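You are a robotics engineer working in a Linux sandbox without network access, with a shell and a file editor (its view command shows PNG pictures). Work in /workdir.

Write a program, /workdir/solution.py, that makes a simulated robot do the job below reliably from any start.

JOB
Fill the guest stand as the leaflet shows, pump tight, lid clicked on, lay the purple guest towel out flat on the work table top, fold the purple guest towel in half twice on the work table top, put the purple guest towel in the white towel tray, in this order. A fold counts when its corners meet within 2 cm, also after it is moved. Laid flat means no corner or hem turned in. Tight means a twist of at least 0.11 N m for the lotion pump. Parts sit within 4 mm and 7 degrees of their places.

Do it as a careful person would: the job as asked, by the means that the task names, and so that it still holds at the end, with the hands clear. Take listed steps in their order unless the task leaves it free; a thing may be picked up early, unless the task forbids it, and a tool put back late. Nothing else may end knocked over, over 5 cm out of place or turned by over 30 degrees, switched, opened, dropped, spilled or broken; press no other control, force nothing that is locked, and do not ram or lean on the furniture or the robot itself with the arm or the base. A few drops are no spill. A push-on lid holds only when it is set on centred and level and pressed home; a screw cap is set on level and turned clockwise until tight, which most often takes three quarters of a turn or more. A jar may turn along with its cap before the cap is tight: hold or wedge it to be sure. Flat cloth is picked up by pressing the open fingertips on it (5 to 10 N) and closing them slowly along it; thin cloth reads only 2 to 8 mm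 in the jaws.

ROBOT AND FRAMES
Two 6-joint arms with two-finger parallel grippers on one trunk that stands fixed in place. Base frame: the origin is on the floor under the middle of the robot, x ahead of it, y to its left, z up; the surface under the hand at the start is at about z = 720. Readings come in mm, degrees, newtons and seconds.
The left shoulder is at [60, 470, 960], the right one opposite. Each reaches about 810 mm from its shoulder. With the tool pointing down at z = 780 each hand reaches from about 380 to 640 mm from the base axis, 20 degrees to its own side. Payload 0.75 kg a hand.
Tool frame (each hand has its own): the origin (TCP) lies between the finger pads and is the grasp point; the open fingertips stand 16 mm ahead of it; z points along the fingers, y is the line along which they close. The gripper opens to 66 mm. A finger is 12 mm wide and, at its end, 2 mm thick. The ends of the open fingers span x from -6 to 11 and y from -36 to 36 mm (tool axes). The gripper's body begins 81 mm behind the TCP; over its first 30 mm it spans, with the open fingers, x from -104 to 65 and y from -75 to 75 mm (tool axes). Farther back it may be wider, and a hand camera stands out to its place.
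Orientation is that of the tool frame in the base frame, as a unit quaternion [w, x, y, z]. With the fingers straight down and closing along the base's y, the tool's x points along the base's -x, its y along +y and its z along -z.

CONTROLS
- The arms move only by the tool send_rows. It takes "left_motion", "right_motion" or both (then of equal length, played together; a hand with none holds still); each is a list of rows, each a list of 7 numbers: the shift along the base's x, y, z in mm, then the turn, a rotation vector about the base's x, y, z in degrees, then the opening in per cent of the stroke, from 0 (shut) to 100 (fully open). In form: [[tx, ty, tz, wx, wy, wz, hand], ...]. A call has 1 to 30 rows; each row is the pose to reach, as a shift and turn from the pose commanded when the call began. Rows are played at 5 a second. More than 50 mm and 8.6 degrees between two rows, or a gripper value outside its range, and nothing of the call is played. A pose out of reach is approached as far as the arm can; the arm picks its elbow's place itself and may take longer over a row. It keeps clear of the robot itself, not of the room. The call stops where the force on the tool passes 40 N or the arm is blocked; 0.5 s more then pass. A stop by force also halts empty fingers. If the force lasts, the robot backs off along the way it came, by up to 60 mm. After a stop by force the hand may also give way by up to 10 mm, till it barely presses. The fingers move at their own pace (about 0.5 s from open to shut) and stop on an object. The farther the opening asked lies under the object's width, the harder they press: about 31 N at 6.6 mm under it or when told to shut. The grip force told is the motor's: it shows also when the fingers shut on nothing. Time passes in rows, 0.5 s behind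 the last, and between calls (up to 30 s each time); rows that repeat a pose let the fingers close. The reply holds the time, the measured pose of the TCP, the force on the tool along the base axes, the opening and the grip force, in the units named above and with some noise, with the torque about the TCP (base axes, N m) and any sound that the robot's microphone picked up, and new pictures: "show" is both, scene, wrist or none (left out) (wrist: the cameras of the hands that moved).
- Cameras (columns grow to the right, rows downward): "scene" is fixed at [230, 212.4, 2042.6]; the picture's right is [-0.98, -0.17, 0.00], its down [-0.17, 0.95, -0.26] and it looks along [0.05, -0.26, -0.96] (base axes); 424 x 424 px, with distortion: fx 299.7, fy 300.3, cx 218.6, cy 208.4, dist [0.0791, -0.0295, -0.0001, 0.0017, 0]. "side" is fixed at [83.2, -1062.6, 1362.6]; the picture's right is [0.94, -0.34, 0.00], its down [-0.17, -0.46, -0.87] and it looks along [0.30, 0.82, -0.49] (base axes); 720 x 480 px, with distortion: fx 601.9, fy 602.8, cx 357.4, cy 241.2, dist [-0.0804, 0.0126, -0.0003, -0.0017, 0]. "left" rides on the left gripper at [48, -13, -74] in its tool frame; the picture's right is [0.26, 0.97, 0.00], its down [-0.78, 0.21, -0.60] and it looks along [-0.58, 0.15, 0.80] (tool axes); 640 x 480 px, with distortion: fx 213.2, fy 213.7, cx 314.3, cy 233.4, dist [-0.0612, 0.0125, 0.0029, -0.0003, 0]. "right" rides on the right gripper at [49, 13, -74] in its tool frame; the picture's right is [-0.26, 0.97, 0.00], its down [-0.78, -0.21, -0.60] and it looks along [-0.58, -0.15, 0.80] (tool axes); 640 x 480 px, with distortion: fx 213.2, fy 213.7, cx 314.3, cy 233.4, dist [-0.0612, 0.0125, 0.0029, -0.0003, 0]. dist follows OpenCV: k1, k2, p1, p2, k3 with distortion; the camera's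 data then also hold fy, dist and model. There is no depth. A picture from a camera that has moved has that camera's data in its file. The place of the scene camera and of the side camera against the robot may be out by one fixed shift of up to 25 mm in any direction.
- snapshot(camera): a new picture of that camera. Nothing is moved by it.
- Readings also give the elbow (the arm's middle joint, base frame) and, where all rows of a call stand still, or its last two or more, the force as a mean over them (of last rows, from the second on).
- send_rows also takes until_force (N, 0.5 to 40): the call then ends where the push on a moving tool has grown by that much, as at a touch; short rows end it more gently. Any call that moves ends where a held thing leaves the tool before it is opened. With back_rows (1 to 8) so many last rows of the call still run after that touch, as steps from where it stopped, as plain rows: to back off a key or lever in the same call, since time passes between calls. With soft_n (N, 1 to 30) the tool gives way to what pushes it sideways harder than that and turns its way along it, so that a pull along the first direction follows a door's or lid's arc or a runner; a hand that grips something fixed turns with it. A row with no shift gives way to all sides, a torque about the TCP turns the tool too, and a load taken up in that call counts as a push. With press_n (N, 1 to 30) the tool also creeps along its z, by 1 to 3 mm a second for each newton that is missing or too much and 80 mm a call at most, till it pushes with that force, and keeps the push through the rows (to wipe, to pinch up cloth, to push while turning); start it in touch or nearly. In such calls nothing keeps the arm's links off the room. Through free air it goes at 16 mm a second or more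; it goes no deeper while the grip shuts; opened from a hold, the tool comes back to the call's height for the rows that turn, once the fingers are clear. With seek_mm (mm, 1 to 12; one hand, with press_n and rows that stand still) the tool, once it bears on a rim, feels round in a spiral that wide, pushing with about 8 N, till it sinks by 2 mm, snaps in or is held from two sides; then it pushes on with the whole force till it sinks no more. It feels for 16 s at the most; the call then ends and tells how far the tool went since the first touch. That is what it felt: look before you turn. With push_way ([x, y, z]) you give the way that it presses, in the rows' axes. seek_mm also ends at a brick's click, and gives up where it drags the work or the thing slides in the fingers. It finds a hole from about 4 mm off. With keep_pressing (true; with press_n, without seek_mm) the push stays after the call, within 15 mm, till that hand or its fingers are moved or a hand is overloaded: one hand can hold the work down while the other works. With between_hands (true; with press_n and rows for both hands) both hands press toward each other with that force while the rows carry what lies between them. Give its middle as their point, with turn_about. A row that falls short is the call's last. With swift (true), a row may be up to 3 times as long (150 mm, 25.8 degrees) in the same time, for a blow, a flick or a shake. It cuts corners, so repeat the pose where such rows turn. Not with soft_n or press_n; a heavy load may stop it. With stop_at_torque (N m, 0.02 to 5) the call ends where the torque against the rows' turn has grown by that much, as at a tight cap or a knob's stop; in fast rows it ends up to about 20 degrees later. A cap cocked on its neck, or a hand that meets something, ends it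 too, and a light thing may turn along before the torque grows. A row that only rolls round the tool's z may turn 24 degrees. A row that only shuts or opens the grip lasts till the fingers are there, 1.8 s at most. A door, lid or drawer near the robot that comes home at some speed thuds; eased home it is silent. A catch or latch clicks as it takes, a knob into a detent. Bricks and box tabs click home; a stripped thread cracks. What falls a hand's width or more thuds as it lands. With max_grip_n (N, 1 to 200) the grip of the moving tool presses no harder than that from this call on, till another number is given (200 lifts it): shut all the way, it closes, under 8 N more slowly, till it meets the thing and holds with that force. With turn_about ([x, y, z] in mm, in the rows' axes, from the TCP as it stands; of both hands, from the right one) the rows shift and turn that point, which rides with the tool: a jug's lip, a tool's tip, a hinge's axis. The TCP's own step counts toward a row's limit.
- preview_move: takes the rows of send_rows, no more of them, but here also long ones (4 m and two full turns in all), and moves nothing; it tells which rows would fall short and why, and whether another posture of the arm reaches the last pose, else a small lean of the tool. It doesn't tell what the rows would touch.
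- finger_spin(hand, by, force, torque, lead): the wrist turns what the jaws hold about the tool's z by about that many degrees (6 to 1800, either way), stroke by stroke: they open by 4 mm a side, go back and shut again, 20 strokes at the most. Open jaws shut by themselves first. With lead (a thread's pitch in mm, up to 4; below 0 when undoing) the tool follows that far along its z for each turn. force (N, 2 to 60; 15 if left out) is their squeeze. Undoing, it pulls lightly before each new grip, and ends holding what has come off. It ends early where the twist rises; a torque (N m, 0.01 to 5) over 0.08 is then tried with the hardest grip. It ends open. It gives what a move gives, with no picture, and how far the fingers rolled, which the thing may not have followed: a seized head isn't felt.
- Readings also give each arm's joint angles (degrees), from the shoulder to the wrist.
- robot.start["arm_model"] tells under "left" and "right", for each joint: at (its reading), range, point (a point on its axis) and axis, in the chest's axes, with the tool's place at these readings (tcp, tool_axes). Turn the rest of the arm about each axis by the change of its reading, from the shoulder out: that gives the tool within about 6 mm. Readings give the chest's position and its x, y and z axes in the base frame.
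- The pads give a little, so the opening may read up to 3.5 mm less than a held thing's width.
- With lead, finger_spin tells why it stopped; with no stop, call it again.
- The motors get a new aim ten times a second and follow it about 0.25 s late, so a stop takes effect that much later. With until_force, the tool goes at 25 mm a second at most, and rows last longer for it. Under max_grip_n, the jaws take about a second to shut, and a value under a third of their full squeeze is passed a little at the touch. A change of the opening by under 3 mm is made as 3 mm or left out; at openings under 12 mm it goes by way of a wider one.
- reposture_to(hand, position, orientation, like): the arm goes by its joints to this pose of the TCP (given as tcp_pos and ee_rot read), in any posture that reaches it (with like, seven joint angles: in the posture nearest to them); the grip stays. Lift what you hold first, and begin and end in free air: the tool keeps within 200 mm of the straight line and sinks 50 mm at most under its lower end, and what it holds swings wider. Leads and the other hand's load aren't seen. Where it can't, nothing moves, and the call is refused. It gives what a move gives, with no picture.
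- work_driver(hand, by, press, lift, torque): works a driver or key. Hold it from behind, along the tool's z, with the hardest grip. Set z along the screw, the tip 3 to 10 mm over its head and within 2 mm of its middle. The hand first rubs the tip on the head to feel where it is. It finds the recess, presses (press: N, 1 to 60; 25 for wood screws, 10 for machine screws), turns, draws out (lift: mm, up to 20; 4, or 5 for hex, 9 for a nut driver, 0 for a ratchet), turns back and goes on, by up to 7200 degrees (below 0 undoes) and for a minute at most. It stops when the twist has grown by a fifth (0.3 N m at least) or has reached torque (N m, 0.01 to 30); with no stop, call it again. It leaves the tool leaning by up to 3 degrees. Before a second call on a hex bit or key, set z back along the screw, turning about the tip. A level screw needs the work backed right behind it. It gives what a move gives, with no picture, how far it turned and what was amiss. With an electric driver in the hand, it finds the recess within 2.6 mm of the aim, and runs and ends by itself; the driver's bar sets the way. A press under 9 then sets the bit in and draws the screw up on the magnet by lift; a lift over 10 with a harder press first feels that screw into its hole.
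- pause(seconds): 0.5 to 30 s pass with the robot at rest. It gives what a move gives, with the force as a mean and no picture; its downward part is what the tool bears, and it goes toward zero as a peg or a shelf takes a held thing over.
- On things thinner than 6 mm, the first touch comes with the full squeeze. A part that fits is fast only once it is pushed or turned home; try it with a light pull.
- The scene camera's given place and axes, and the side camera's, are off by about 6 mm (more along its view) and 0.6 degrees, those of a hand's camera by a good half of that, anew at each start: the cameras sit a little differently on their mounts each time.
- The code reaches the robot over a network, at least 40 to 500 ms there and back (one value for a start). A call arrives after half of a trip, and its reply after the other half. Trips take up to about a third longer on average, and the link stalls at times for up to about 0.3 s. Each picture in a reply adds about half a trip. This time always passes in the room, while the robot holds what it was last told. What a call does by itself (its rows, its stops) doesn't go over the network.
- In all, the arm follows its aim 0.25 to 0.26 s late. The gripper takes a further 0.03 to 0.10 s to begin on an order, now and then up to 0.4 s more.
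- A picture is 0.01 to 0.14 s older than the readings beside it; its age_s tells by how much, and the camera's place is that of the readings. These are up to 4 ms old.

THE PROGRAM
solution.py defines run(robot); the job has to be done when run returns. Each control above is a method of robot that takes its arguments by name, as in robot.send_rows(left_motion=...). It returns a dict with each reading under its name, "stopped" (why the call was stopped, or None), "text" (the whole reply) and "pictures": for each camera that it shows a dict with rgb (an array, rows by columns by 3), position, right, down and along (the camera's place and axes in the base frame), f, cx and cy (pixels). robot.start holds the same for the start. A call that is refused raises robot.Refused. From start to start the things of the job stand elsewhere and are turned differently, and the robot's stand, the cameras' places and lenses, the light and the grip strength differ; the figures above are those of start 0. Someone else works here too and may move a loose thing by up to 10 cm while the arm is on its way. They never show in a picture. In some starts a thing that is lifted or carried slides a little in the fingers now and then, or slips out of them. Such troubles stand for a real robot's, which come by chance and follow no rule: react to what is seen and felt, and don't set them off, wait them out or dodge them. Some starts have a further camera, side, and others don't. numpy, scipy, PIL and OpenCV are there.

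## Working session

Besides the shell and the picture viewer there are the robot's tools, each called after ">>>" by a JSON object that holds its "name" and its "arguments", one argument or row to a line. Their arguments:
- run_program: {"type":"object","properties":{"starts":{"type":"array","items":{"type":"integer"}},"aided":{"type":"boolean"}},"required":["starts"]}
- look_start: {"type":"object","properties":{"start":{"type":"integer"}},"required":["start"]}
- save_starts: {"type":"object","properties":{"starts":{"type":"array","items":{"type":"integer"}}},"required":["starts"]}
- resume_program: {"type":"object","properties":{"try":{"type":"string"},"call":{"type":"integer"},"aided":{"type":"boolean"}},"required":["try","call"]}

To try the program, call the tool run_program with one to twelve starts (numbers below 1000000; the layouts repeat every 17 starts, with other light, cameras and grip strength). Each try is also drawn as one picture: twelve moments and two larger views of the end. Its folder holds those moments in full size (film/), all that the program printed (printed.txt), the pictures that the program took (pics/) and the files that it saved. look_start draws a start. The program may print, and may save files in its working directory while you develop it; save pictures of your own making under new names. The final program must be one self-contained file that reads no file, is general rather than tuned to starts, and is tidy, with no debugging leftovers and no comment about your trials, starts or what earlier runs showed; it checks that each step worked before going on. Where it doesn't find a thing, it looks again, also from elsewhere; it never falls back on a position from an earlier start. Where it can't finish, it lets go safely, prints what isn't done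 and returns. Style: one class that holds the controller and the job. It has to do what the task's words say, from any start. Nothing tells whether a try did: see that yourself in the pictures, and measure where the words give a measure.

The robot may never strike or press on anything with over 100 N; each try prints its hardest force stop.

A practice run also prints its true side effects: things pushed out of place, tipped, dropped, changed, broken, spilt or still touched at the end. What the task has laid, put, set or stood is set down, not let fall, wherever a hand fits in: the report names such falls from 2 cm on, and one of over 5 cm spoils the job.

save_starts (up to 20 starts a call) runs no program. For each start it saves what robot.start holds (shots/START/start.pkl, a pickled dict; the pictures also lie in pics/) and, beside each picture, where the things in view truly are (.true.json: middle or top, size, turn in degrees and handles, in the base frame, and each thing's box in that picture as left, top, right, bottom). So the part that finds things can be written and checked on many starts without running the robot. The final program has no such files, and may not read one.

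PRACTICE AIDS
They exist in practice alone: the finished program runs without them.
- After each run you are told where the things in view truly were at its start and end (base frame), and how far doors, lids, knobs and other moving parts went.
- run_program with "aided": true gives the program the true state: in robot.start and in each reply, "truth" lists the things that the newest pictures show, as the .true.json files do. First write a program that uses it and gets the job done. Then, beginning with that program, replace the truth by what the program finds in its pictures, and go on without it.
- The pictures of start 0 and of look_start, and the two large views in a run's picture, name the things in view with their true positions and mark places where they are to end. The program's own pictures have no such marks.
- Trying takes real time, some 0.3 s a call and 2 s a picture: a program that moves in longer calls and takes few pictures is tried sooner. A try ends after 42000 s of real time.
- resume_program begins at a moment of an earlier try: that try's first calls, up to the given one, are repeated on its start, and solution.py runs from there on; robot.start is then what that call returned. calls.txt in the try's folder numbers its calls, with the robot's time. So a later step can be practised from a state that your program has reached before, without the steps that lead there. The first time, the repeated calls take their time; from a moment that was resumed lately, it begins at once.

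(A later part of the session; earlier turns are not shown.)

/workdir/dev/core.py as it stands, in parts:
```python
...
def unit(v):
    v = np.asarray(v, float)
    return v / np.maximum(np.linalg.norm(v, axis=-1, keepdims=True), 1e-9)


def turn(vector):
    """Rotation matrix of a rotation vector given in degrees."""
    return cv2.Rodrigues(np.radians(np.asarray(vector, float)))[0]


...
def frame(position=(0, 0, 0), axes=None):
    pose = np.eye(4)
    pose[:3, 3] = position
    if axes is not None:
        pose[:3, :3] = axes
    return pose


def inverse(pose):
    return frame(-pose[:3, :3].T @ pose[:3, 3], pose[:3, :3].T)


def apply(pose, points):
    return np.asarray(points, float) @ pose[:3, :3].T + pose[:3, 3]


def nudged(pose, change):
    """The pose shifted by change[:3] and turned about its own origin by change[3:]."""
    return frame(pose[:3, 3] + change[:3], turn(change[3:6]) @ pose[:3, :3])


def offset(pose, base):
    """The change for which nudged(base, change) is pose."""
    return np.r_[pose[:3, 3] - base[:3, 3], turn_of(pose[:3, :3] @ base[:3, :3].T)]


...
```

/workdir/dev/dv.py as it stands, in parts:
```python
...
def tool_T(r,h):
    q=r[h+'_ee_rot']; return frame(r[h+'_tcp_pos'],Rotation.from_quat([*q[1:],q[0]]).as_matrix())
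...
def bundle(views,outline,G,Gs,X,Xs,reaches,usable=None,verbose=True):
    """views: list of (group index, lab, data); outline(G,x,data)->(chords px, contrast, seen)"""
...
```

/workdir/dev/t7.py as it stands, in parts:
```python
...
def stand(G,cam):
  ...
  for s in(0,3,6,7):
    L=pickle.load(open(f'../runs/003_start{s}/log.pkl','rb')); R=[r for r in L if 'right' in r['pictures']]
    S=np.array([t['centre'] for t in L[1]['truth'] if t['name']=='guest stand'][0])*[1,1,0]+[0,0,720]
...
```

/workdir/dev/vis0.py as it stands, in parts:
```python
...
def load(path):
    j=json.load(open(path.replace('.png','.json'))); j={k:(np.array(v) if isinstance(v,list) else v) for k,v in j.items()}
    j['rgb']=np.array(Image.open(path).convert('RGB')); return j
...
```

View /workdir/v/a.png

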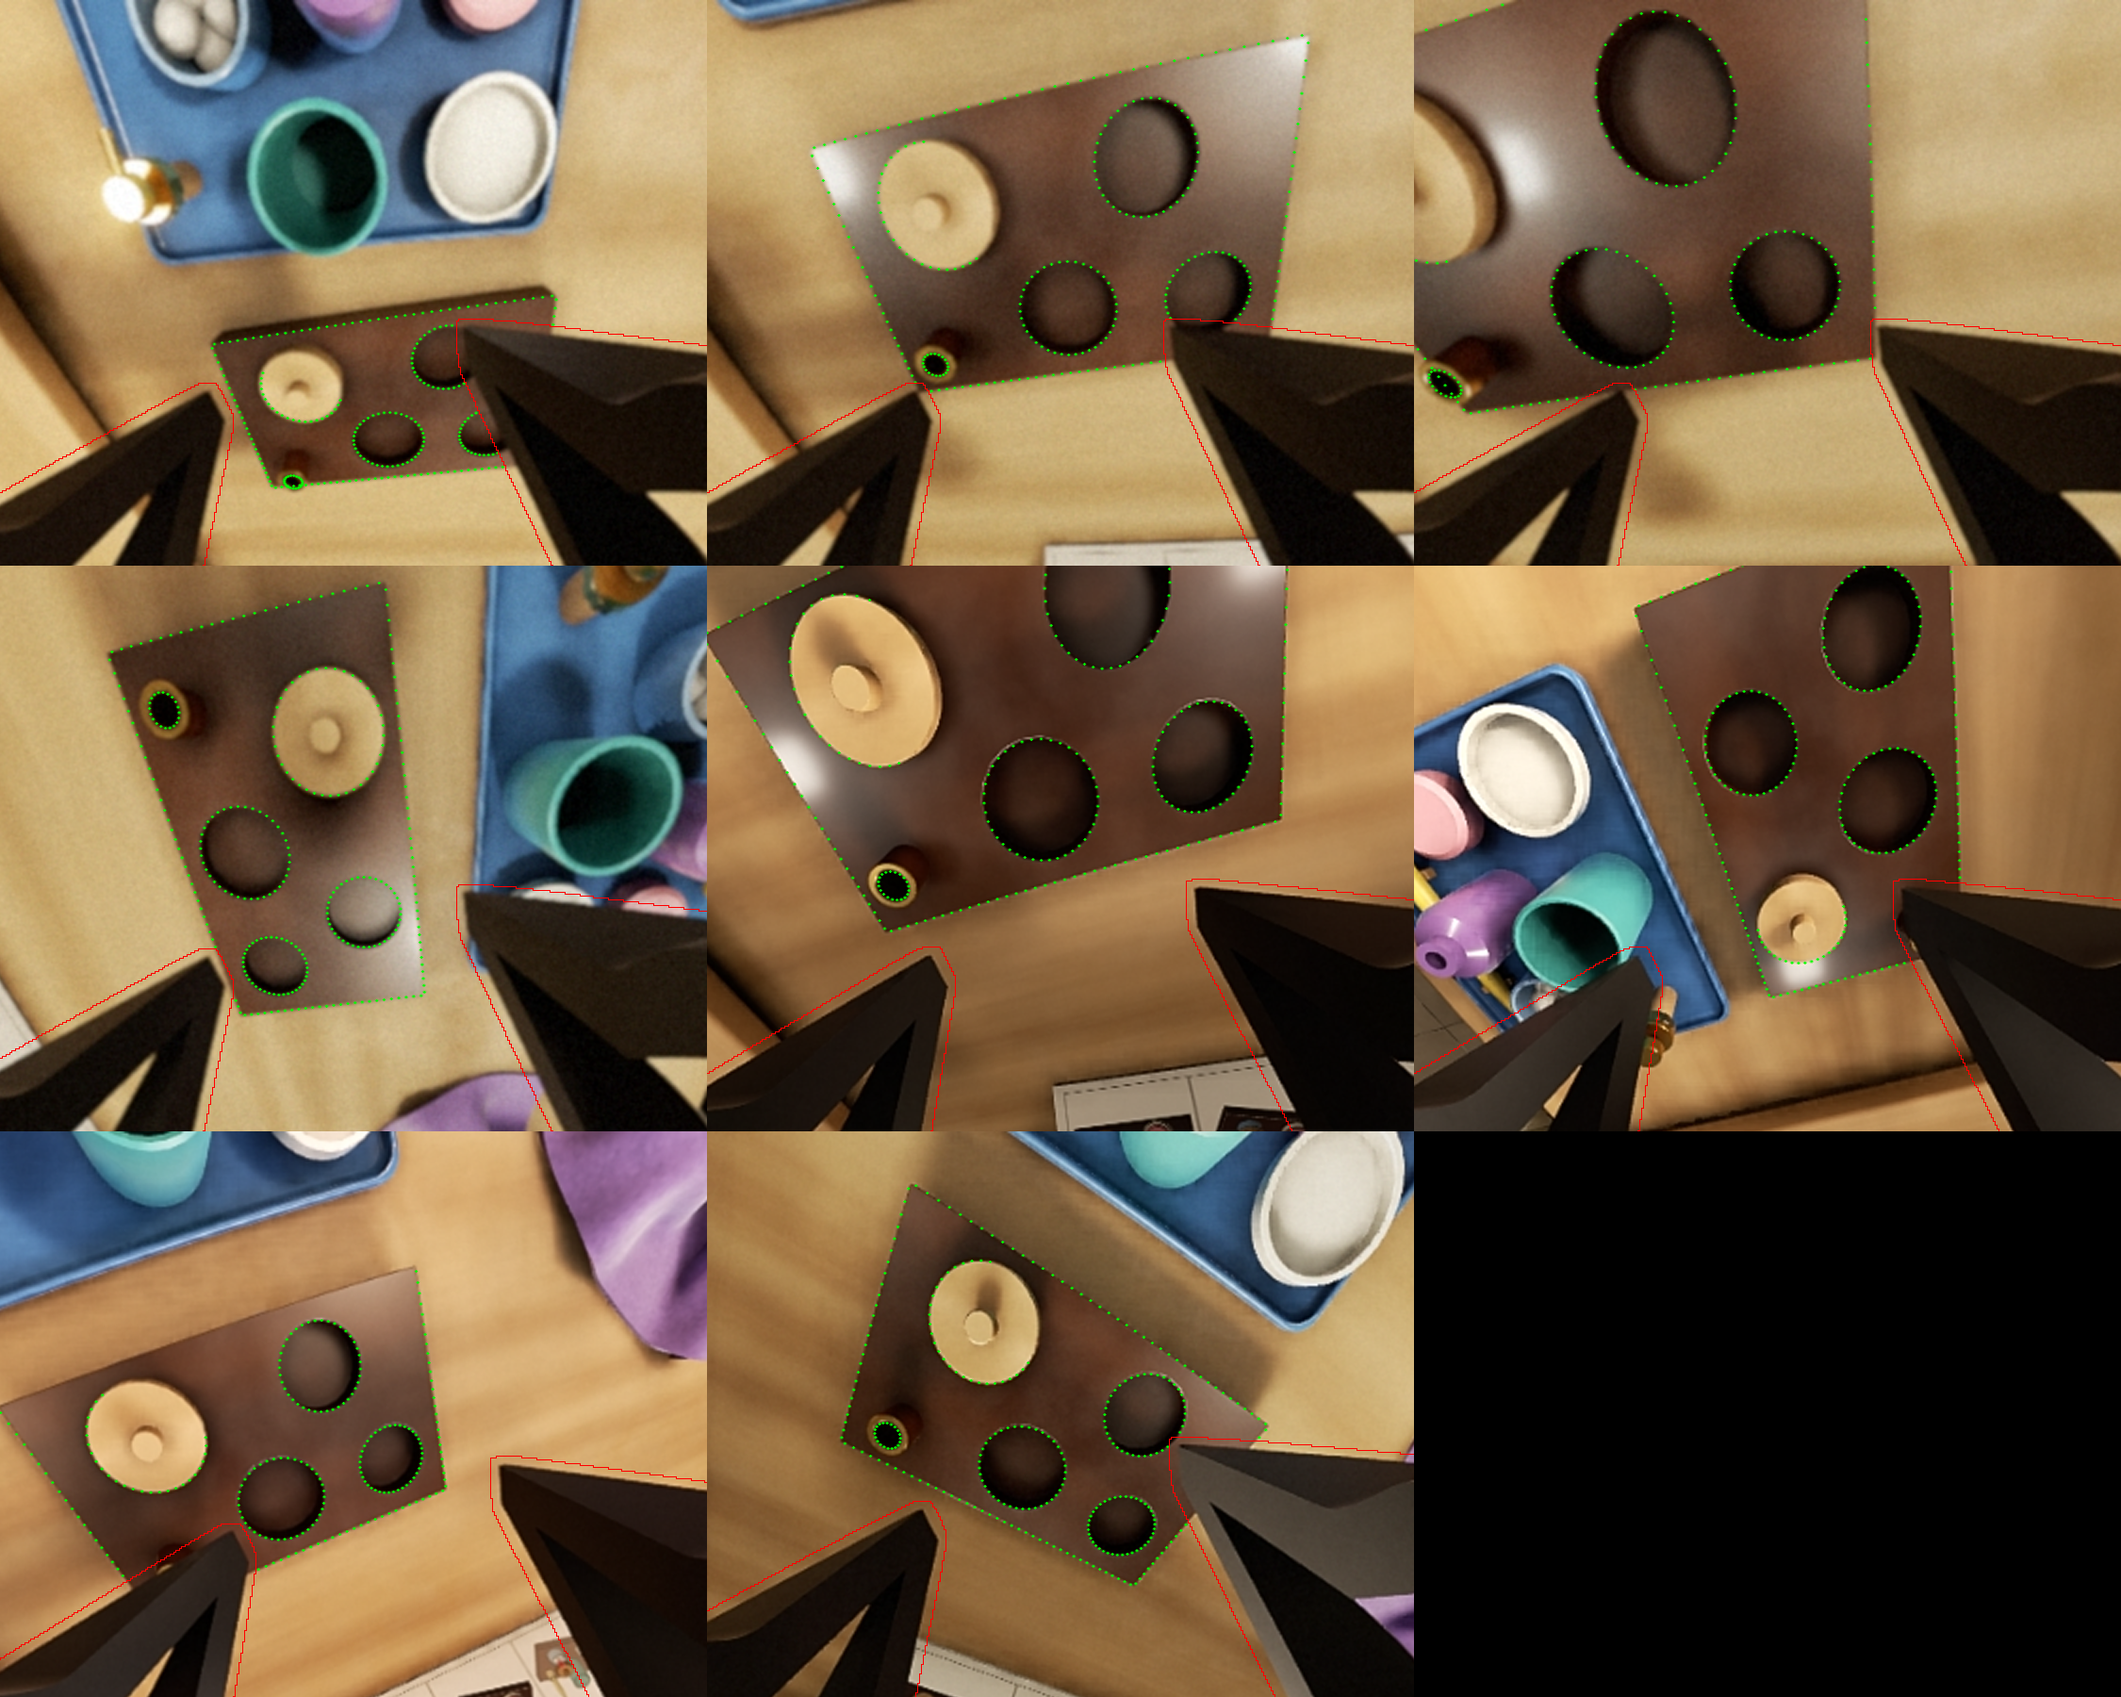

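```bash
cd /workdir/dev; cat > t8.py <<'E'
from dv import *
G,X,D=pickle.load(open('stand.pkl','rb'))
def chain(model,q,chest=np.array([0,0,960.])):
    T=frame(chest); A=[];P=[]
    for j in range(7):
        a=np.array(model['axis'][j]);p=np.array(model['point'][j])
        if not a.any(): continue
        A.append(T[:3,:3]@a); P.append(apply(T,p)); R=turn(unit(a)*(q[j]-model['at'][j])); T=T@frame(p-R@p,R)
    return np.array(A),np.array(P),T@frame(model['tcp'],Rotation.from_matrix(np.array(model['tool_axes']).T).as_matrix())
if __name__=='__main__':
  for s in (0,3,6,7):
    st=pickle.load(open(f'../shots/{s}/start.pkl','rb')); print('start',s)
    for x,d in zip(X,D):
        if d[4]!=s: continue
        r,M=d[5:7]; true=nudged(d[1],x)@inverse(M); T=tool_T(r,'right'); e=offset(true,T); q=r['right_joint angles']
        A,P,F=chain(st['arm_model']['right'],q)
        J=np.r_[np.cross(A,T[:3,3]-P).T*np.pi/180,A.T]
        if s in(0,6): print(np.delete(q,2).round().astype(int),e.round(1),np.linalg.solve(J,e).round(1),'fk',offset(F,T)[:3].round(1))
E
python3 t8.py | awk 'NR<3||NR>6' | cut -c1-170 | head -66
```

```text
start 0
[ 18  -8 102   0  87  18] [-1.4 -2.5  1.1 -3.4 -3.5  3.2] [ 2.4 -1.9  1.7 -4.4 -2.1 -0.4] fk [ 0.3 -0.1 -0.1]
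[29 26 74  0 80 29] [-0.1  3.1  1.6 -3.1 -3.8  3.9] [ 2.2 -1.1  1.4 -4.6 -2.2 -0.9] fk [ 0.2 -0.1  0.1]
[ 10  15  82   5 108  11] [-3.1  0.  -3.9 -3.5 -3.1  3.1] [ 2.3 -2.   2.7 -4.2 -3.1 -0.6] fk [ 0.1 -0.6  0. ]
[12 11 99  3 86 11] [-1.4 -1.9 -2.8 -3.4 -3.2  4.3] [ 2.3 -1.6  2.3 -4.4 -3.  -0.8] fk [ 0.1  0.  -0.1]
[ 13   6 115   0  59  13] [ 0.4 -0.5  0.4 -3.2 -2.7  5.3] [ 2.  -1.1  1.4 -4.4 -2.2 -1. ] fk [-0.3  0.  -0.2]
[ 16  -3 128   0  55  16] [ 1.2  0.2  1.2 -3.2 -2.5  5.5] [ 2.5 -0.8  0.7 -4.5 -1.4 -0.4] fk [-0.   0.2  0.2]
[ 22  -5 133   0  52  22] [ 2.1  1.3 -0.5 -3.  -2.9  5.5] [ 3.  -0.4  0.6 -4.9 -1.7  0.5] fk [0.4 0.1 0.3]
[  4   4 122   0  54 -16] [ 0.2 -1.  -1.6 -3.2 -2.2  5.5] [ 1.9 -0.9  1.5 -4.1 -2.6 -1.2] fk [-0.3 -0.1 -0. ]
[ 12  16 104   0  60  12] [-0.3  1.8  0.1 -3.5 -2.9  5.2] [ 2.3 -1.2  1.8 -4.7 -2.7 -0.5] fk [ 0.   0.1 -0. ]
[10 26 88  0 66 10] [-0.1  2.   0.8 -3.9 -2.7  4.7] [ 2.1 -1.2  1.9 -4.7 -2.6 -0.7] fk [-0.1  0.3  0.4]
[ 9 34 77  0 69  9] [ 1.1  2.4  0.7 -4.  -2.2  4.5] [ 2.  -0.8  1.3 -4.6 -2.  -0.9] fk [ 0.1  0.6 -0.1]
[10 30 92  0 58 10] [ 0.3  2.7  0.2 -3.7 -2.6  5.3] [ 2.1 -0.9  1.6 -4.8 -2.6 -0.6] fk [ 0.  -0.4  0.1]
[16 38 78  0 64 16] [ 1.   3.1  0.3 -3.6 -2.6  4.9] [ 2.  -0.7  1.2 -4.6 -2.  -0.9] fk [-0.  -0.1  0.2]
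[ 2 32 84  0 64  2] [ 0.   2.   1.1 -4.2 -2.2  4.9] [ 2.  -1.3  2.1 -4.8 -2.7 -0.8] fk [-0.1 -0.3  0.3]
[ 9 38 67  4 99  9] [-1.3 -0.8 -2.3 -3.1 -2.8  3.9] [ 1.8 -1.8  2.8 -4.2 -3.3 -1.4] fk [-0.  -0.4 -0.1]
[ 12  11 111  -7  40  17] [-1.   6.7  2.7 -4.  -2.9  5.3] [ 2.4 -1.1  1.8 -5.7 -2.6  0.4] fk [-0.  -0.1 -0. ]
[ 2 20 96 22 65 -8] [-4.8  0.6 -4.4 -4.3 -2.7  4.2] [ 2.  -1.5  2.2 -4.3 -3.1 -1.4] fk [ 0.  -0.2 -0.2]
[ 19  25  88 -20  74  26] [ 1.8  3.1  3.8 -3.2 -3.   5.1] [ 2.2 -1.6  2.6 -4.8 -3.  -0.1] fk [0.2 0.4 0.3]
[ 10  21  93   0  67 -35] [ 0.2  2.4  0.9 -3.9 -2.5  4.6] [ 2.3 -1.   1.4 -4.6 -2.2 -0.4] fk [ 0.2 -0.   0. ]
[ 11  17  98   0  64 -80] [ 0.   1.4  0.9 -3.7 -2.3  4.8] [ 2.1 -0.9  1.2 -4.5 -1.8 -0.8] fk [-0.2  0.1  0.3]
[11 21 92  0 67 56] [-0.1  1.5  0.5 -4.1 -2.8  4.7] [ 2.3 -1.2  1.9 -4.9 -2.6 -0.5] fk [0.2 0.3 0.3]
[ 11  17  98   0  65 101] [ 1.9  0.4  1.4 -3.9 -1.9  4.9] [ 2.  -0.5  0.4 -4.7 -1.1 -0.9] fk [-0.2 -0.3 -0. ]
[ 13   8 112   0  60 103] [ 2.   1.   1.9 -4.  -1.9  5.1] [ 2.5 -0.4  0.1 -4.9 -0.7 -0.2] fk [-0.2 -0.2 -0.2]
[ 13   8 112   1  60  57] [ 0.3  0.7 -0.2 -3.8 -2.6  5.2] [ 2.5 -0.9  1.3 -4.9 -2.1 -0.2] fk [-0.   0.3 -0.5]
[ 12   8 112   0  60 -33] [ 0.2  0.1  0.6 -3.1 -2.5  5.1] [ 2.  -1.   1.3 -4.1 -2.  -1.1] fk [-0.1  0.1  0.1]
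[ 14   6 114   0  60  14] [ 0.5 -0.5  0.  -3.2 -2.7  5.2] [ 2.1 -1.   1.4 -4.4 -2.2 -0.9] fk [0.  0.2 0.2]
[ 13   1 108   0  71  14] [-0.7 -0.7  0.5 -3.7 -3.   4.3] [ 2.4 -1.5  1.7 -4.5 -2.4 -0.5] fk [-0.5  0.1  0.1]
[ 13   6 114   0  59  13] [ 0.5 -0.1 -0.2 -3.3 -2.6  5.3] [ 2.2 -1.   1.3 -4.4 -2.2 -0.8] fk [ 0.4 -0.1  0.3]
[ 24  10 109   0  61  24] [ 1.   1.9  0.8 -3.  -3.1  5.3] [ 2.4 -0.7  0.8 -4.6 -1.7 -0.7] fk [-0.  -0.2 -0.3]
[ 13   6 114   0  59  13] [ 0.1  0.4 -0.5 -3.5 -2.8  5.2] [ 2.4 -1.   1.4 -4.7 -2.3 -0.5] fk [-0.1  0.2 -0. ]
[  2   4 116   0  59   1] [-0.7 -1.3 -0.7 -3.5 -2.2  5.1] [ 1.9 -1.3  1.9 -4.2 -2.7 -1. ] fk [0.4 0.2 0.2]
[ 13   6 114   0  60  13] [ 0.5 -0.1 -0.1 -3.4 -2.7  5.2] [ 2.2 -1.   1.4 -4.5 -2.3 -0.8] fk [-0.   0.   0.4]
start 3
start 6
[ 10 -14 121   0  74  10] [-1.6  2.7 -1.7  1.4 -1.6  1.4] [-0.2 -1.3  1.6  1.1 -2.1 -1.9] fk [ 0.1 -0.1  0.2]
[26 36 59  0 86 26] [-2.   1.9  1.   1.9 -1.1  1.7] [-0.2 -1.9  3.1  1.2 -3.  -2. ] fk [ 0.1 -0.   0. ]
[26 36 58  0 87 26] [-1.5  1.9  1.   2.  -1.   1.7] [-0.2 -1.8  2.9  1.3 -2.9 -2.1] fk [-0.2 -0.1  0.4]
[26 36 57  0 86 26] [-2.   2.2  1.4  1.9 -1.   1.8] [-0.2 -1.8  3.   1.3 -2.9 -2. ] fk [-0.1 -0.  -0.2]
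[26 36 57  0 87 26] [-1.4  2.   1.3  1.9 -1.   1.6] [-0.2 -1.7  2.7  1.3 -2.7 -1.9] fk [-0.1 -0.1  0.3]
[26 36 58  0 86 26] [-1.4  2.3  0.9  1.8 -1.   1.7] [-0.2 -1.6  2.7  1.2 -2.8 -1.9] fk [ 0.1  0.1 -0.1]
[ 10  25  66   4 114  10] [-4.8  1.2 -3.4  2.2 -2.   1.5] [-0.2 -2.7  4.3  0.9 -3.9 -2.2] fk [-0.1 -0.3 -0.1]
[10 20 86  3 89 10] [-1.9  1.9 -2.   1.8 -1.7  1.2] [-0.2 -1.5  2.4  1.1 -2.8 -1.9] fk [-0.2  0.3  0. ]
[ 12  14 103   0  63  12] [-0.8  1.2 -0.6  1.3 -1.6  1.2] [-0.3 -1.1  1.8  1.1 -2.5 -2. ] fk [ 0.3 -0.1  0.4]
[ 14   5 118   0  57  14] [-0.8  1.6 -0.7  1.4 -1.4  1.1] [-0.3 -1.   1.5  1.2 -2.2 -2. ] fk [-0.3 -0.2 -0.2]
[ 18   3 123   0  54  19] [-1.1  1.5 -0.5  1.6 -1.3  1.1] [-0.4 -1.   1.5  1.4 -2.2 -2.3] fk [-0.2 -0.2 -0. ]
[  3  12 111   0  58 -17] [-0.6  0.6 -2.   1.2 -1.8  1.3] [-0.5 -0.9  1.8  1.3 -2.8 -2.4] fk [-0.7  0.2  0. ]
[10 24 92  0 64 10] [-0.7  0.9 -0.6  1.4 -1.6  1.3] [-0.4 -1.1  2.   1.2 -2.7 -2.2] fk [0.1 0.3 0.3]
[ 9 35 72  0 72  9] [-0.8  0.8 -0.4  1.3 -1.8  1.4] [-0.3 -1.5  2.8  1.1 -3.2 -2.1] fk [ 0.2 -0.1  0.2]
[ 8 45 57  0 78  8] [-0.4  0.9  0.1  1.2 -1.6  1.4] [-0.2 -1.7  3.1  0.9 -3.2 -1.8] fk [ 0.3 -0.2  0.4]
[ 9 39 76  0 65  9] [-0.2  0.8 -0.7  1.3 -1.6  1.2] [-0.3 -1.1  2.2  1.1 -2.9 -2. ] fk [0.  0.5 0.4]
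[15 48 60  0 72 15] [-0.1  1.1 -0.   1.5 -1.1  1.3] [-0.3 -1.1  2.2  1.3 -2.5 -2. ] fk [-0.3  0.3  0. ]
[ 2 42 66  0 72  2] [-0.4  0.3 -0.3  1.  -1.8  1.2] [-0.3 -1.5  2.8  1.  -3.2 -1.9] fk [-0.3 -0.5 -0.3]
[  8  51  42   4 111   9] [-2.4  0.6 -2.5  2.4 -1.8  1.4] [-0.4 -3.2  6.1  1.2 -4.9 -2.4] fk [-0.   0.3  0.1]
[11 19 99 -6 42 14] [-0.9  0.1  1.2  0.7 -1.6  1.2] [-0.3 -1.   1.8  1.1 -2.6 -2. ] fk [-0.2  0.2 -0.1]
[ 2 29 81 22 70 -6] [-0.2  0.   0.5  0.8 -2.5  0.7] [-0.3 -1.4  2.4  1.2 -2.9 -2.6] fk [-0.   0.3 -0.3]
[ 17  34  73 -19  80  22] [-1.9  0.9 -2.4  1.8 -0.7  1.8] [-0.3 -1.5  2.7  1.1 -3.1 -1.5] fk [-0.1  0.4  0. ]
[  9  30  78   0  73 -36] [-1.2  1.  -0.5  1.4 -1.6  1.4] [-0.3 -1.4  2.5  1.2 -3.  -2.1] fk [ 0.1 -0.3  0.2]
[ 10  26  84   0  70 -80] [-1.7  1.  -0.6  1.4 -1.7  1.3] [-0.3 -1.5  2.5  1.2 -3.  -2. ] fk [-0.4  0.   0.1]
[10 31 78  0 72 55] [-0.7  0.7 -0.6  1.3 -1.6  1.4] [-0.3 -1.3  2.3  1.  -2.8 -2. ] fk [-0.3  0.3 -0.2]
[ 10  26  84  -1  70 100] [-0.9  0.1 -0.5  1.4 -1.4  1.5] [-0.4 -1.2  2.1  1.2 -2.6 -2.3] fk [ 0.1 -0.5  0.5]
[ 11  15 101   0  63 101] [-0.3  0.3 -0.3  1.3 -1.2  1.2] [-0.5 -0.9  1.4  1.2 -2.  -2.3] fk [ 0.  -0.5 -0.2]
[ 11  15 101   0  64  56] [-1.1  1.2 -0.9  1.2 -1.6  1.2] [-0.3 -1.1  1.9  1.  -2.5 -2. ] fk [-0.2 -0.6 -0.3]
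[ 11  16 100   0  64 -34] [-1.1  1.5 -0.4  1.5 -1.5  1.2] [-0.3 -1.2  1.9  1.3 -2.5 -2.1] fk [-0.  -0.   0.2]
[ 12  14 103   0  63  12] [-0.9  1.5 -0.6  1.3 -1.6  1.2] [-0.3 -1.1  1.8  1.1 -2.5 -1.9] fk [-0.3 -0.1  0.4]
[12 10 97  0 73 12] [-1.9  1.6 -0.9  1.5 -1.7  1.4] [-0.3 -1.5  2.2  1.1 -2.7 -2. ] fk [0.  0.3 0.5]
```

```bash
cd /workdir/dev; cat > t9.py <<'E'
from t8 import *
from scipy.optimize import minimize
data=[]
for s in (0,3,6,7):
    st=pickle.load(open(f'../shots/{s}/start.pkl','rb')); E=[];Js=[];Q=[];Ts=[];Tau=[]
    for x,d in list(zip(X,D)):
        if d[4]!=s: continue
        r,M=d[5:7]; true=nudged(d[1],x)@inverse(M); T=tool_T(r,'right'); e=offset(true,T); q=r['right_joint angles']
        A,P,F=chain(st['arm_model']['right'],q)
        E.append(e); Js.append(np.r_[np.cross(A,T[:3,3]-P).T*np.pi/180,A.T]); Q.append(np.delete(q,2)); Ts.append(T)
        Tau.append([sum(np.cross(p-P[j],[0,0,-m])@A[j] for k,(p,m) in enumerate([(P[2],.8),(P[3],.3),(P[4],.4),(P[5],.6)]) if k+1>=j)/500 for j in range(6)])
    E=np.array(E); print(s,E.mean(0),E.std(0)); data.append([np.array(a)[6:] for a in(E,Js,Q,Ts,Tau)])
def kern(h,Js,Q,Ts,Tau):
    h=np.exp(h); n=len(Js)
    B=np.stack([np.c_[J*h[0],np.eye(6)[:,:3]*h[1],np.r_[T[:3,:3],np.zeros((3,3))]*h[2],np.r_[np.zeros((3,3)),T[:3,:3]]*h[3],J*t*h[4],J*np.sin(np.radians(q))*h[5],J*np.cos(np.radians(q))*h[5],np.eye(6)[:,3:]*h[11]] for J,T,t,q in zip(Js,Ts,Tau,Q)]).reshape(6*n,-1)
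    d2=(((Q[:,None]-Q[None])*[1,1,1,1,1,.2])**2).sum(2)
    K=B@B.T+np.kron(np.exp(-d2/2/h[6]**2),np.diag([h[7]**2]*3+[h[8]**2]*3))+np.kron(np.eye(n),np.diag([h[9]**2]*3+[h[10]**2]*3))
    return K
def nll(h):
    t=0
    for E,*a in data:
        K=kern(h,*a); L=np.linalg.cholesky(K); y=np.linalg.solve(L,E.ravel()); t+=.5*y@y+np.log(np.diag(L)).sum()
    return t
h=minimize(nll,np.log([1,2,2,1,.5,.3,30,.5,.2,.3,.15,1]),method='L-BFGS-B',options={'maxiter':40}).x; print(np.exp(h),nll(h))
for E,*a in data:
    K=kern(h,*a); Ki=np.linalg.inv(K); al=Ki@E.ravel(); R=np.array([np.linalg.solve(Ki[6*i:6*i+6,6*i:6*i+6],al[6*i:6*i+6]) for i in range(len(E))]); print(R.std(0),np.abs(R).max(0))
E
OMP_NUM_THREADS=1 python3 t9.py
```

```text
0 [ 0.07  1.13  0.28 -3.5  -2.81  4.73] [1.32 1.79 1.62 0.37 0.51 0.64]
3 [-0.89  2.22 -1.16  0.58 -2.61 -0.72] [0.88 0.94 1.36 0.4  0.24 0.24]
6 [-1.16  1.21 -0.54  1.48 -1.51  1.33] [0.84 0.66 1.07 0.35 0.34 0.22]
7 [-0.45 -0.6  -1.48 -2.07 -0.62 -0.22] [1.37 1.05 1.42 0.25 0.31 0.36]
[ 1.37  4.94  0.34  0.23  0.    0.   29.78  0.85  0.22  0.32  0.09  0.15] -523.484234022081
[0.6  0.69 0.66 0.13 0.19 0.09] [1.66 1.7  1.67 0.29 0.54 0.18]
[0.4  0.46 0.35 0.16 0.13 0.08] [1.3  1.31 0.74 0.47 0.45 0.18]
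[0.42 0.23 0.31 0.09 0.13 0.07] [1.83 0.67 0.91 0.28 0.41 0.17]
[0.59 0.48 0.37 0.1  0.2  0.06] [2.12 0.95 1.05 0.21 0.7  0.16]
```

```bash
cd /workdir
cat > solution.py <<'E'
import numpy as np, os, time, pickle
from scipy.spatial.transform import Rotation as Rot
def quat(q): return Rot.from_quat([q[1],q[2],q[3],q[0]])
DOWN=Rot.from_quat([0,1,0,0])
np.set_printoptions(suppress=True,linewidth=200,precision=1)
def run(robot):
    st={'r':robot.start}
    def send(rows,**k):
        r=robot.send_rows(right_motion=[[float(x) for x in a] for a in rows],**k); st['r']=r; return r
    def go(p,R,op=100,hold=1,**k):
        r=st['r']
        d=np.array(p,float)-np.array(r['right_tcp_pos'])
        w=np.degrees((R*quat(r['right_ee_rot']).inv()).as_rotvec())
        n=int(max(1,np.ceil(np.linalg.norm(d)/30),np.ceil(np.linalg.norm(w)/7)))
        rows=[[*(d*i/n),*(w*i/n),op] for i in range(1,n+1)]
        return send(rows+[rows[-1]]*hold,**k)
    pos=lambda:np.array(st['r']['right_tcp_pos']); F=lambda:np.array(st['r']['right_force'])
    P=np.array([540,-380,860.])
    go(P,DOWN)
    for i in range(4): print('rest',pos()-P,F()); send([[0]*6+[100]]*3)
    for ax in range(3):
        p0=pos(); c=0; out=[]
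        for s in [1]*5+[-1]*9+[1]*4:
            d=np.zeros(3); d[ax]=s; c+=s; send([[*d,0,0,0,100]]); out.append('%d:%.1f(%.0f)'%(c,(pos()-p0)[ax],F()[ax]))
        print('axis',ax,' '.join(out), pos()-p0)
    rng=np.random.default_rng(0)
    for mode in ('plain','dither'):
        for t in range(5):
            d=rng.normal(size=3)*25; send([[*(d*k/3),0,0,0,100] for k in(1,2,3)]); rows=[[*(-d*k/3),0,0,0,100] for k in(1,2,3)]
            if mode=='dither': rows+=[[*(-d+a*np.array([np.cos(i*2.1),np.sin(i*2.1),np.cos(i*np.pi)])),0,0,0,100] for i,a in enumerate(np.linspace(6,0,9))]
            send(rows); print(mode,d,pos()-P,F())
    print('table')
    go([600,-220,860],DOWN,op=0); go([600,-220,760],DOWN,op=0); go([600,-220,760],DOWN,op=0); print(pos(),F())
    r=send([[0,0,-5*k,0,0,0,0] for k in range(1,10)],until_force=4); print(r['text'][:1500])
    for i in range(6): send([[0,0,-2,0,0,0,0]]); print(pos(),F())
    for i in range(10): send([[0,0,2,0,0,0,0]]); print(pos(),F())
    r=send([[0,0,0,0,0,0,0]]*10,press_n=6); print(pos(),F(),r['stopped'],r['text'].split('chest')[0][-300:])
    for i in range(3): send([[0,0,0,0,0,0,0]]*2); print(pos(),F())
    send([[0,0,30,0,0,0,0]]); print(pos(),F())
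E
```

```text
(no output)
```

>>> {"name": "run_program", "arguments": {
  "starts": [0]
}}

```text
start 0: the program ran to its end; ended at 105 s after 104 calls; force stops 0; side effects: none; picture: runs/004_start0/film.png
truly, at the start (base frame, mm): guest stand middle [510.0, -390.0, 745.0], turned -90.0 degrees; round soap dish middle [369.0, -325.0, 739.0], turned -94.0 degrees; round rose soap middle [304.0, -321.0, 736.0], turned -94.0 degrees; tooth mug middle [365.0, -398.0, 763.0], turned -94.0 degrees; guest toothbrush middle [263.0, -408.0, 736.0], turned -4.0 degrees; lotion flask middle [301.0, -378.0, 763.0], turned -94.0 degrees; cotton wool pot middle [302.0, -439.0, 745.0], turned -94.0 degrees; lotion pump middle [351.0, -479.0, 759.0], turned -94.0 degrees; wooden pot lid middle [478.0, -442.0, 756.0], turned -90.0 degrees; purple guest towel middle [426.0, -70.0, 739.0], its own corners [[344.0, 19.0, 724.0], [419.0, -93.0, 723.0], [344.0, -180.0, 723.0], [556.0, -42.0, 723.0]], 30% lying open; work table top top [600.0, -38.0, 720.0], turned -90.0 degrees; guest towel tray top [456.0, 278.0, 725.0], turned -85.0 degrees; toiletries tray middle [317.0, -397.0, 745.0], turned -94.0 degrees; white towel tray middle [456.0, 278.0, 735.0], turned -85.0 degrees
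truly, at the end (base frame, mm): guest stand middle [510.0, -390.0, 745.0], turned -90.0 degrees; round soap dish middle [369.0, -325.0, 739.0], turned -94.0 degrees; round rose soap middle [304.0, -321.0, 736.0], turned -94.0 degrees; tooth mug middle [365.0, -398.0, 763.0], turned -94.0 degrees; guest toothbrush middle [263.0, -408.0, 736.0], turned -4.0 degrees; lotion flask middle [301.0, -378.0, 763.0], turned -94.0 degrees; cotton wool pot middle [302.0, -439.0, 745.0], turned -94.0 degrees; lotion pump middle [351.0, -479.0, 759.0], turned -94.0 degrees; wooden pot lid middle [478.0, -442.0, 756.0], turned -90.0 degrees; purple guest towel middle [426.0, -70.0, 739.0], its own corners [[344.0, 19.0, 724.0], [419.0, -93.0, 723.0], [344.0, -180.0, 723.0], [556.0, -42.0, 723.0]], 30% lying open; work table top top [600.0, -38.0, 720.0], turned -90.0 degrees; guest towel tray top [456.0, 278.0, 725.0], turned -85.0 degrees; guest stand leaflet middle [872.0, -249.0, 853.0], turned -94.0 degrees; toiletries tray middle [317.0, -397.0, 745.0], turned -94.0 degrees; white towel tray middle [456.0, 278.0, 735.0], turned -85.0 degrees
10.3 26.1 -3.2] [ -4.1   0.5 -10.3] [ 4.5 -0.5 -3.5]
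dither [ 34.2 -16.6   8.8] [ -4.3  -0.4 -10.1] [-0.2  0.5 -1.9]
dither [ 22.6   2.4 -18.6] [ -4.7  -0.6 -10.2] [ 3.1  0.5 -2.2]
dither [-23.  -11.4   5.5] [-2.6 -0.5 -3.6] [-1.9 -0.1  0.5]
table
[ 597.4 -221.3  755.8] [-13.3  -6.1   1.5]
time: 86.5
left_tcp_pos: [283.0, -47.2, 933.6]
left_ee_rot: [-0.004, 0.003, 1.0, 0.007]
left_force: [3.9, -8.6, 2.9]
left_wrist_torque: [0.13, 0.13, -0.01]
left_opening: 66.0
left_finger_force: 0.0
left_joint angles: [66.6, 49.8, 0.0, 35.3, 0.1, 95.9, 66.3]
left_elbow: [166.0, 224.0, 1108.0]
right_tcp_pos: [599.1, -220.5, 737.5]
right_ee_rot: [-0.001, 0.001, 1.0, -0.002]
right_force: [5.7, 2.9, 4.6]
right_wrist_torque: [-0.01, -0.04, 0.02]
right_opening: 0.0
right_finger_force: 23.9
right_joint angles: [24.9, 70.3, 0.0, 32.8, -0.1, 77.1, 24.9]
right_elbow: [334.0, -343.1, 1005.1]
right hand out of reach, approached as far as the arm can: row 7 (row 7: joint 2 at its end (1 is at the shoulder); short by 6.0 mm and 0.0 degrees)
right joints allow a turn about the tool's z of: [150.0, -200.0]
chest position: [-0.2, 0.1, 960.0]
chest axes: [[1.0, 0.0, 0.0002], [0.0, 1.0, 0.0], [-0.0002, 0.0, 1.0]]
stopped in row 7 (right hand): the force on the tool changed by as much as was asked; the commanded pose now lies on the row's line, as far along as the tool got
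[ 599.1 -220.5  737.5] [5.6 1.5 4.7]
[ 599.1 -220.5  737.6] [2.8 2.  6.3]
[ 599.1 -220.4  737.6] [0.8 0.2 7.4]
[ 599.3 -220.3  737.6] [-3.3 -2.5  8. ]
[ 599.5 -220.3  737.4] [ 5.4  2.4 11.1]
[ 599.5 -220.3  737.4] [-0.4  0.  12.2]
[ 599.6 -220.3  737.4] [-0.1  0.1 11. ]
[ 599.6 -220.3  737.4] [-2.6 -1.5 12. ]
[ 599.5 -220.3  737.5] [-0.1  1.1  9.7]
[ 599.4 -220.3  737.7] [-13.2  -6.    4.5]
[ 599.4 -220.3  737.7] [-8.8 -3.8  2.7]
[ 599.4 -220.3  737.7] [-5.9 -2.2  1.9]
[ 598.6 -220.5  737.6] [-3.1 -1.8 -0.6]
[ 598.2 -220.7  737.6] [ 0.9  0.6 -1.2]
[ 598.2 -220.8  737.6] [10.7  4.8 -3.4]
[ 597.7 -221.3  737.7] [12.9  5.  -5.1]
[ 600.7 -219.6  737.7] [-7.2 -3.1  9.5] None 2, -3.1, 9.5]
right_mean force: [-1.31, -0.41, 4.55]
right_wrist_torque: [-0.13, 0.16, 0.06]
right_opening: 0.0
right_finger_force: 23.2
right_joint angles: [24.9, 70.1, 0.0, 33.1, 0.0, 76.4, 24.8]
right_elbow: [334.0, -343.0, 1006.1]
right joints allow a turn about the tool's z of: [150.0, -200.0]

[ 600.7 -219.6  737.7] [-6.5 -1.9  8.4]
[ 600.7 -219.6  737.7] [-7.3 -3.8  8.2]
[ 600.7 -219.6  737.7] [-7.3 -2.9 10.1]
[ 594.3 -223.   738.8] [ 3.4  0.3 -4.7]
```

```bash
cd /workdir; grep -v "^left\|^chest" runs/004_start0/printed.txt
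```

```text
rest [-4.7 -0.1 -3.1] [-7.9 -1.7  1.5]
rest [-4.6 -0.1 -3.2] [-7.7 -1.4  1.1]
rest [-4.6 -0.1 -3.2] [-8.6 -1.7  0.6]
rest [-4.6 -0.1 -3.2] [-8.5 -0.6  0.4]
axis 0 1:1.3(-8) 2:2.1(-9) 3:3.4(-9) 4:4.6(-9) 5:5.5(-9) 4:5.5(-4) 3:5.5(2) 2:5.3(5) 1:3.7(5) 0:2.5(7) -1:0.9(8) -2:0.0(7) -3:-0.9(9) -4:-2.4(9) -3:-2.5(4) -2:-2.4(-0) -1:-2.0(-3) 0:-1.0(-4) [-1.  -0.6 -6.7]
axis 1 1:-0.1(-1) 2:0.3(0) 3:2.3(-1) 4:3.4(-0) 5:4.2(-0) 4:4.2(0) 3:4.2(-0) 2:3.9(-1) 1:2.5(0) 0:2.2(1) -1:0.7(1) -2:-0.5(2) -3:-1.0(-0) -4:-2.6(1) -3:-2.6(1) -2:-2.6(-0) -1:-1.9(-0) 0:-1.2(0) [ 1.8 -1.2  1.6]
axis 2 1:0.0(-2) 2:0.0(-2) 3:0.0(-2) 4:0.0(-4) 5:0.4(-4) 4:0.7(-2) 3:0.7(-3) 2:0.7(-2) 1:0.4(-1) 0:0.6(-1) -1:0.6(-1) -2:0.5(1) -3:0.5(1) -4:0.5(0) -3:0.5(1) -2:0.5(-1) -1:0.5(-2) 0:0.5(-2) [0.8 0.1 0.5]
plain [ 3.1 -3.3 16. ] [-1.5 -1.5 -5. ] [ 5.9  0.8 -0.5]
plain [  2.6 -13.4   9. ] [-2.  -1.6 -5.1] [5.2 0.3 0.7]
plain [ 32.6  23.7 -17.6] [ -2.3   1.  -11.4] [ 9.1  2.5 -1.1]
plain [-31.6 -15.6   1. ] [-4.4 -2.  -2.3] [-7.7 -1.6  0.1]
plain [-58.1  -5.5 -31.1] [-5.3  1.2 -2.2] [-8.6 -1.1  0.8]
dither [-18.3 -13.6  -7.9] [-2.7 -0.2 -4. ] [-0.6  0.3  0.4]
dither [10.3 26.1 -3.2] [ -4.1   0.5 -10.3] [ 4.5 -0.5 -3.5]
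dither [ 34.2 -16.6   8.8] [ -4.3  -0.4 -10.1] [-0.2  0.5 -1.9]
dither [ 22.6   2.4 -18.6] [ -4.7  -0.6 -10.2] [ 3.1  0.5 -2.2]
dither [-23.  -11.4   5.5] [-2.6 -0.5 -3.6] [-1.9 -0.1  0.5]
table
[ 597.4 -221.3  755.8] [-13.3  -6.1   1.5]
time: 86.5
right_tcp_pos: [599.1, -220.5, 737.5]
right_ee_rot: [-0.001, 0.001, 1.0, -0.002]
right_force: [5.7, 2.9, 4.6]
right_wrist_torque: [-0.01, -0.04, 0.02]
right_opening: 0.0
right_finger_force: 23.9
right_joint angles: [24.9, 70.3, 0.0, 32.8, -0.1, 77.1, 24.9]
right_elbow: [334.0, -343.1, 1005.1]
right hand out of reach, approached as far as the arm can: row 7 (row 7: joint 2 at its end (1 is at the shoulder); short by 6.0 mm and 0.0 degrees)
right joints allow a turn about the tool's z of: [150.0, -200.0]
stopped in row 7 (right hand): the force on the tool changed by as much as was asked; the commanded pose now lies on the row's line, as far along as the tool got
[ 599.1 -220.5  737.5] [5.6 1.5 4.7]
[ 599.1 -220.5  737.6] [2.8 2.  6.3]
[ 599.1 -220.4  737.6] [0.8 0.2 7.4]
[ 599.3 -220.3  737.6] [-3.3 -2.5  8. ]
[ 599.5 -220.3  737.4] [ 5.4  2.4 11.1]
[ 599.5 -220.3  737.4] [-0.4  0.  12.2]
[ 599.6 -220.3  737.4] [-0.1  0.1 11. ]
[ 599.6 -220.3  737.4] [-2.6 -1.5 12. ]
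[ 599.5 -220.3  737.5] [-0.1  1.1  9.7]
[ 599.4 -220.3  737.7] [-13.2  -6.    4.5]
[ 599.4 -220.3  737.7] [-8.8 -3.8  2.7]
[ 599.4 -220.3  737.7] [-5.9 -2.2  1.9]
[ 598.6 -220.5  737.6] [-3.1 -1.8 -0.6]
[ 598.2 -220.7  737.6] [ 0.9  0.6 -1.2]
[ 598.2 -220.8  737.6] [10.7  4.8 -3.4]
[ 597.7 -221.3  737.7] [12.9  5.  -5.1]
[ 600.7 -219.6  737.7] [-7.2 -3.1  9.5] None 2, -3.1, 9.5]
right_mean force: [-1.31, -0.41, 4.55]
right_wrist_torque: [-0.13, 0.16, 0.06]
right_opening: 0.0
right_finger_force: 23.2
right_joint angles: [24.9, 70.1, 0.0, 33.1, 0.0, 76.4, 24.8]
right_elbow: [334.0, -343.0, 1006.1]
right joints allow a turn about the tool's z of: [150.0, -200.0]

[ 600.7 -219.6  737.7] [-6.5 -1.9  8.4]
[ 600.7 -219.6  737.7] [-7.3 -3.8  8.2]
[ 600.7 -219.6  737.7] [-7.3 -2.9 10.1]
[ 594.3 -223.   738.8] [ 3.4  0.3 -4.7]
```

```bash
cd /workdir/dev; cat > t10.py <<'E'
from t8 import *
Rot=Rotation
DOWN=Rot.from_quat([0,1,0,0])
def rz(a,lean=0,roll=0): return (Rot.from_euler('z',a,degrees=True)*Rot.from_euler('yx',[-lean,roll],degrees=True)*DOWN).as_matrix()
src=open('../runs/003_start0/solution.py').read(); V=eval(src[src.index('V=[')+2:src.index('    for p,a,l,r')].replace('\n',''))
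tg=[([-30,150,950],0,0,0)]*5+[v for v in V for _ in(0,1)]
for s in (0,3,6,7):
    L=pickle.load(open(f'../runs/003_start{s}/log.pkl','rb')); S=np.array([t['centre'] for t in L[1]['truth'] if t['name']=='guest stand'][0])*[1,1,0]
    C=tool_T(L[0],'right'); out=[]
    for k,(p,a,l,ro) in enumerate(tg):
        r0,r=L[k+1],L[k+2]; T0=tool_T(r0,'right'); C=nudged(C,offset(frame(S+p,rz(a,l,ro)),T0)); T=tool_T(r,'right')
        A,P,F=chain(L[0]['arm_model']['right'],r['right_joint angles']); J=np.r_[np.cross(A,T[:3,3]-P).T*np.pi/180,A.T]
        e=np.linalg.solve(J,offset(C,T)); tau=np.cross(A,T[:3,3]-P)@np.array(r['right_force'])/1000+A@r['right_wrist_torque']
        dq=np.delete(np.subtract(r['right_joint angles'],r0['right_joint angles']),2)
        out.append((e,tau,dq))
    e,tau,dq=map(np.array,zip(*out)); print('start',s)
    for j in range(6):
        k=np.polyfit(tau[:,j],e[:,j],1); u=dq[:,j]>1; d=dq[:,j]<-1; su=(dq[:,j]>.05)&~u; sd=(dq[:,j]<-.05)&~d
        print(j,'deg/Nm %.2f off %.2f res %.2f | up %.2f+-%.2f down %.2f+-%.2f | small up %.2f+-%.2f down %.2f+-%.2f | tau up %.2f dn %.2f'%(*k,(e[:,j]-np.polyval(k,tau[:,j])).std(),e[u,j].mean(),e[u,j].std(),e[d,j].mean(),e[d,j].std(),e[su,j].mean(),e[su,j].std(),e[sd,j].mean(),e[sd,j].std(),tau[u,j].mean(),tau[d,j].mean()))
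E
python3 t10.py 2>&1 | grep -v Warn
```

```text
start 0
0 deg/Nm -0.13 off 0.04 res 0.21 | up 0.07+-0.17 down 0.04+-0.16 | small up 0.14+-0.23 down -0.05+-0.22 | tau up -0.09 dn 0.10
1 deg/Nm -0.14 off -0.15 res 0.68 | up 0.51+-0.22 down -0.86+-0.42 | small up 0.42+-0.21 down -0.72+-0.50 | tau up 0.27 dn 0.17
2 deg/Nm -0.25 off -0.45 res 0.32 | up 0.10+-0.38 down -0.98+-0.27 | small up -0.05+-0.46 down -0.97+-0.32 | tau up -2.08 dn 2.10
3 deg/Nm -1.12 off -0.09 res 0.40 | up -0.47+-0.34 down -0.39+-0.53 | small up 0.12+-0.40 down -0.17+-0.37 | tau up -0.01 dn 0.06
4 deg/Nm 0.15 off 0.12 res 0.44 | up 0.46+-0.26 down -0.25+-0.47 | small up 0.31+-0.38 down -0.05+-0.47 | tau up 0.96 dn -0.95
5 deg/Nm 0.85 off 0.08 res 0.37 | up 0.19+-0.33 down 0.01+-0.41 | small up 0.01+-0.29 down 0.00+-0.29 | tau up 0.02 dn -0.01
start 3
0 deg/Nm -0.09 off -0.02 res 0.26 | up 0.04+-0.20 down -0.08+-0.20 | small up 0.06+-0.38 down -0.14+-0.22 | tau up -0.10 dn 0.13
1 deg/Nm 0.35 off -0.19 res 0.75 | up 0.68+-0.26 down -0.87+-0.46 | small up 0.55+-0.26 down -0.71+-0.43 | tau up 0.52 dn 0.14
2 deg/Nm -0.24 off -0.46 res 0.40 | up 0.15+-0.50 down -1.06+-0.29 | small up -0.16+-0.48 down -0.88+-0.22 | tau up -2.31 dn 2.26
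3 deg/Nm -0.76 off 0.03 res 0.50 | up 0.24+-0.50 down 0.00+-0.58 | small up 0.07+-0.41 down -0.30+-0.42 | tau up -0.05 dn -0.01
4 deg/Nm 0.21 off 0.01 res 0.51 | up 0.28+-0.33 down -0.30+-0.67 | small up 0.30+-0.27 down -0.17+-0.59 | tau up 1.02 dn -1.16
5 deg/Nm 1.72 off 0.03 res 0.45 | up -0.00+-0.45 down -0.00+-0.47 | small up 0.15+-0.50 down 0.00+-0.46 | tau up 0.01 dn -0.01
start 6
0 deg/Nm -0.02 off -0.01 res 0.18 | up 0.03+-0.11 down 0.05+-0.13 | small up 0.07+-0.20 down -0.10+-0.19 | tau up -0.18 dn -0.08
1 deg/Nm 0.17 off -0.72 res 0.77 | up 0.13+-0.17 down -1.34+-0.42 | small up 0.06+-0.21 down -1.44+-0.55 | tau up 0.57 dn 0.19
2 deg/Nm -0.24 off -0.19 res 0.41 | up 0.38+-0.55 down -0.85+-0.36 | small up 0.04+-0.35 down -0.72+-0.32 | tau up -2.05 dn 2.46
3 deg/Nm -1.11 off -0.06 res 0.42 | up -0.19+-0.43 down -0.19+-0.52 | small up 0.30+-0.44 down -0.23+-0.23 | tau up -0.12 dn 0.06
4 deg/Nm 0.20 off 0.08 res 0.41 | up 0.38+-0.28 down -0.28+-0.49 | small up 0.27+-0.39 down -0.09+-0.56 | tau up 1.27 dn -1.36
5 deg/Nm 2.86 off 0.00 res 0.34 | up 0.17+-0.27 down 0.07+-0.34 | small up -0.04+-0.42 down -0.11+-0.35 | tau up 0.00 dn -0.01
start 7
0 deg/Nm -0.18 off -0.08 res 0.23 | up -0.13+-0.16 down -0.03+-0.14 | small up 0.07+-0.24 down -0.28+-0.13 | tau up -0.03 dn 0.02
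1 deg/Nm 0.30 off -0.50 res 0.73 | up 0.37+-0.22 down -1.13+-0.39 | small up 0.10+-0.48 down -1.25+-0.36 | tau up 0.54 dn 0.17
2 deg/Nm -0.27 off -0.61 res 0.44 | up -0.13+-0.53 down -1.36+-0.49 | small up -0.09+-0.48 down -1.01+-0.39 | tau up -1.78 dn 2.47
3 deg/Nm -0.78 off 0.29 res 0.39 | up 0.25+-0.57 down 0.03+-0.52 | small up 0.45+-0.37 down 0.21+-0.26 | tau up 0.02 dn 0.04
4 deg/Nm 0.22 off 0.28 res 0.48 | up 0.79+-0.39 down -0.21+-0.45 | small up 0.47+-0.41 down 0.11+-0.52 | tau up 1.28 dn -1.05
5 deg/Nm 3.86 off -0.10 res 0.34 | up -0.00+-0.33 down -0.09+-0.42 | small up 0.01+-0.45 down -0.25+-0.22 | tau up 0.01 dn 0.01
```

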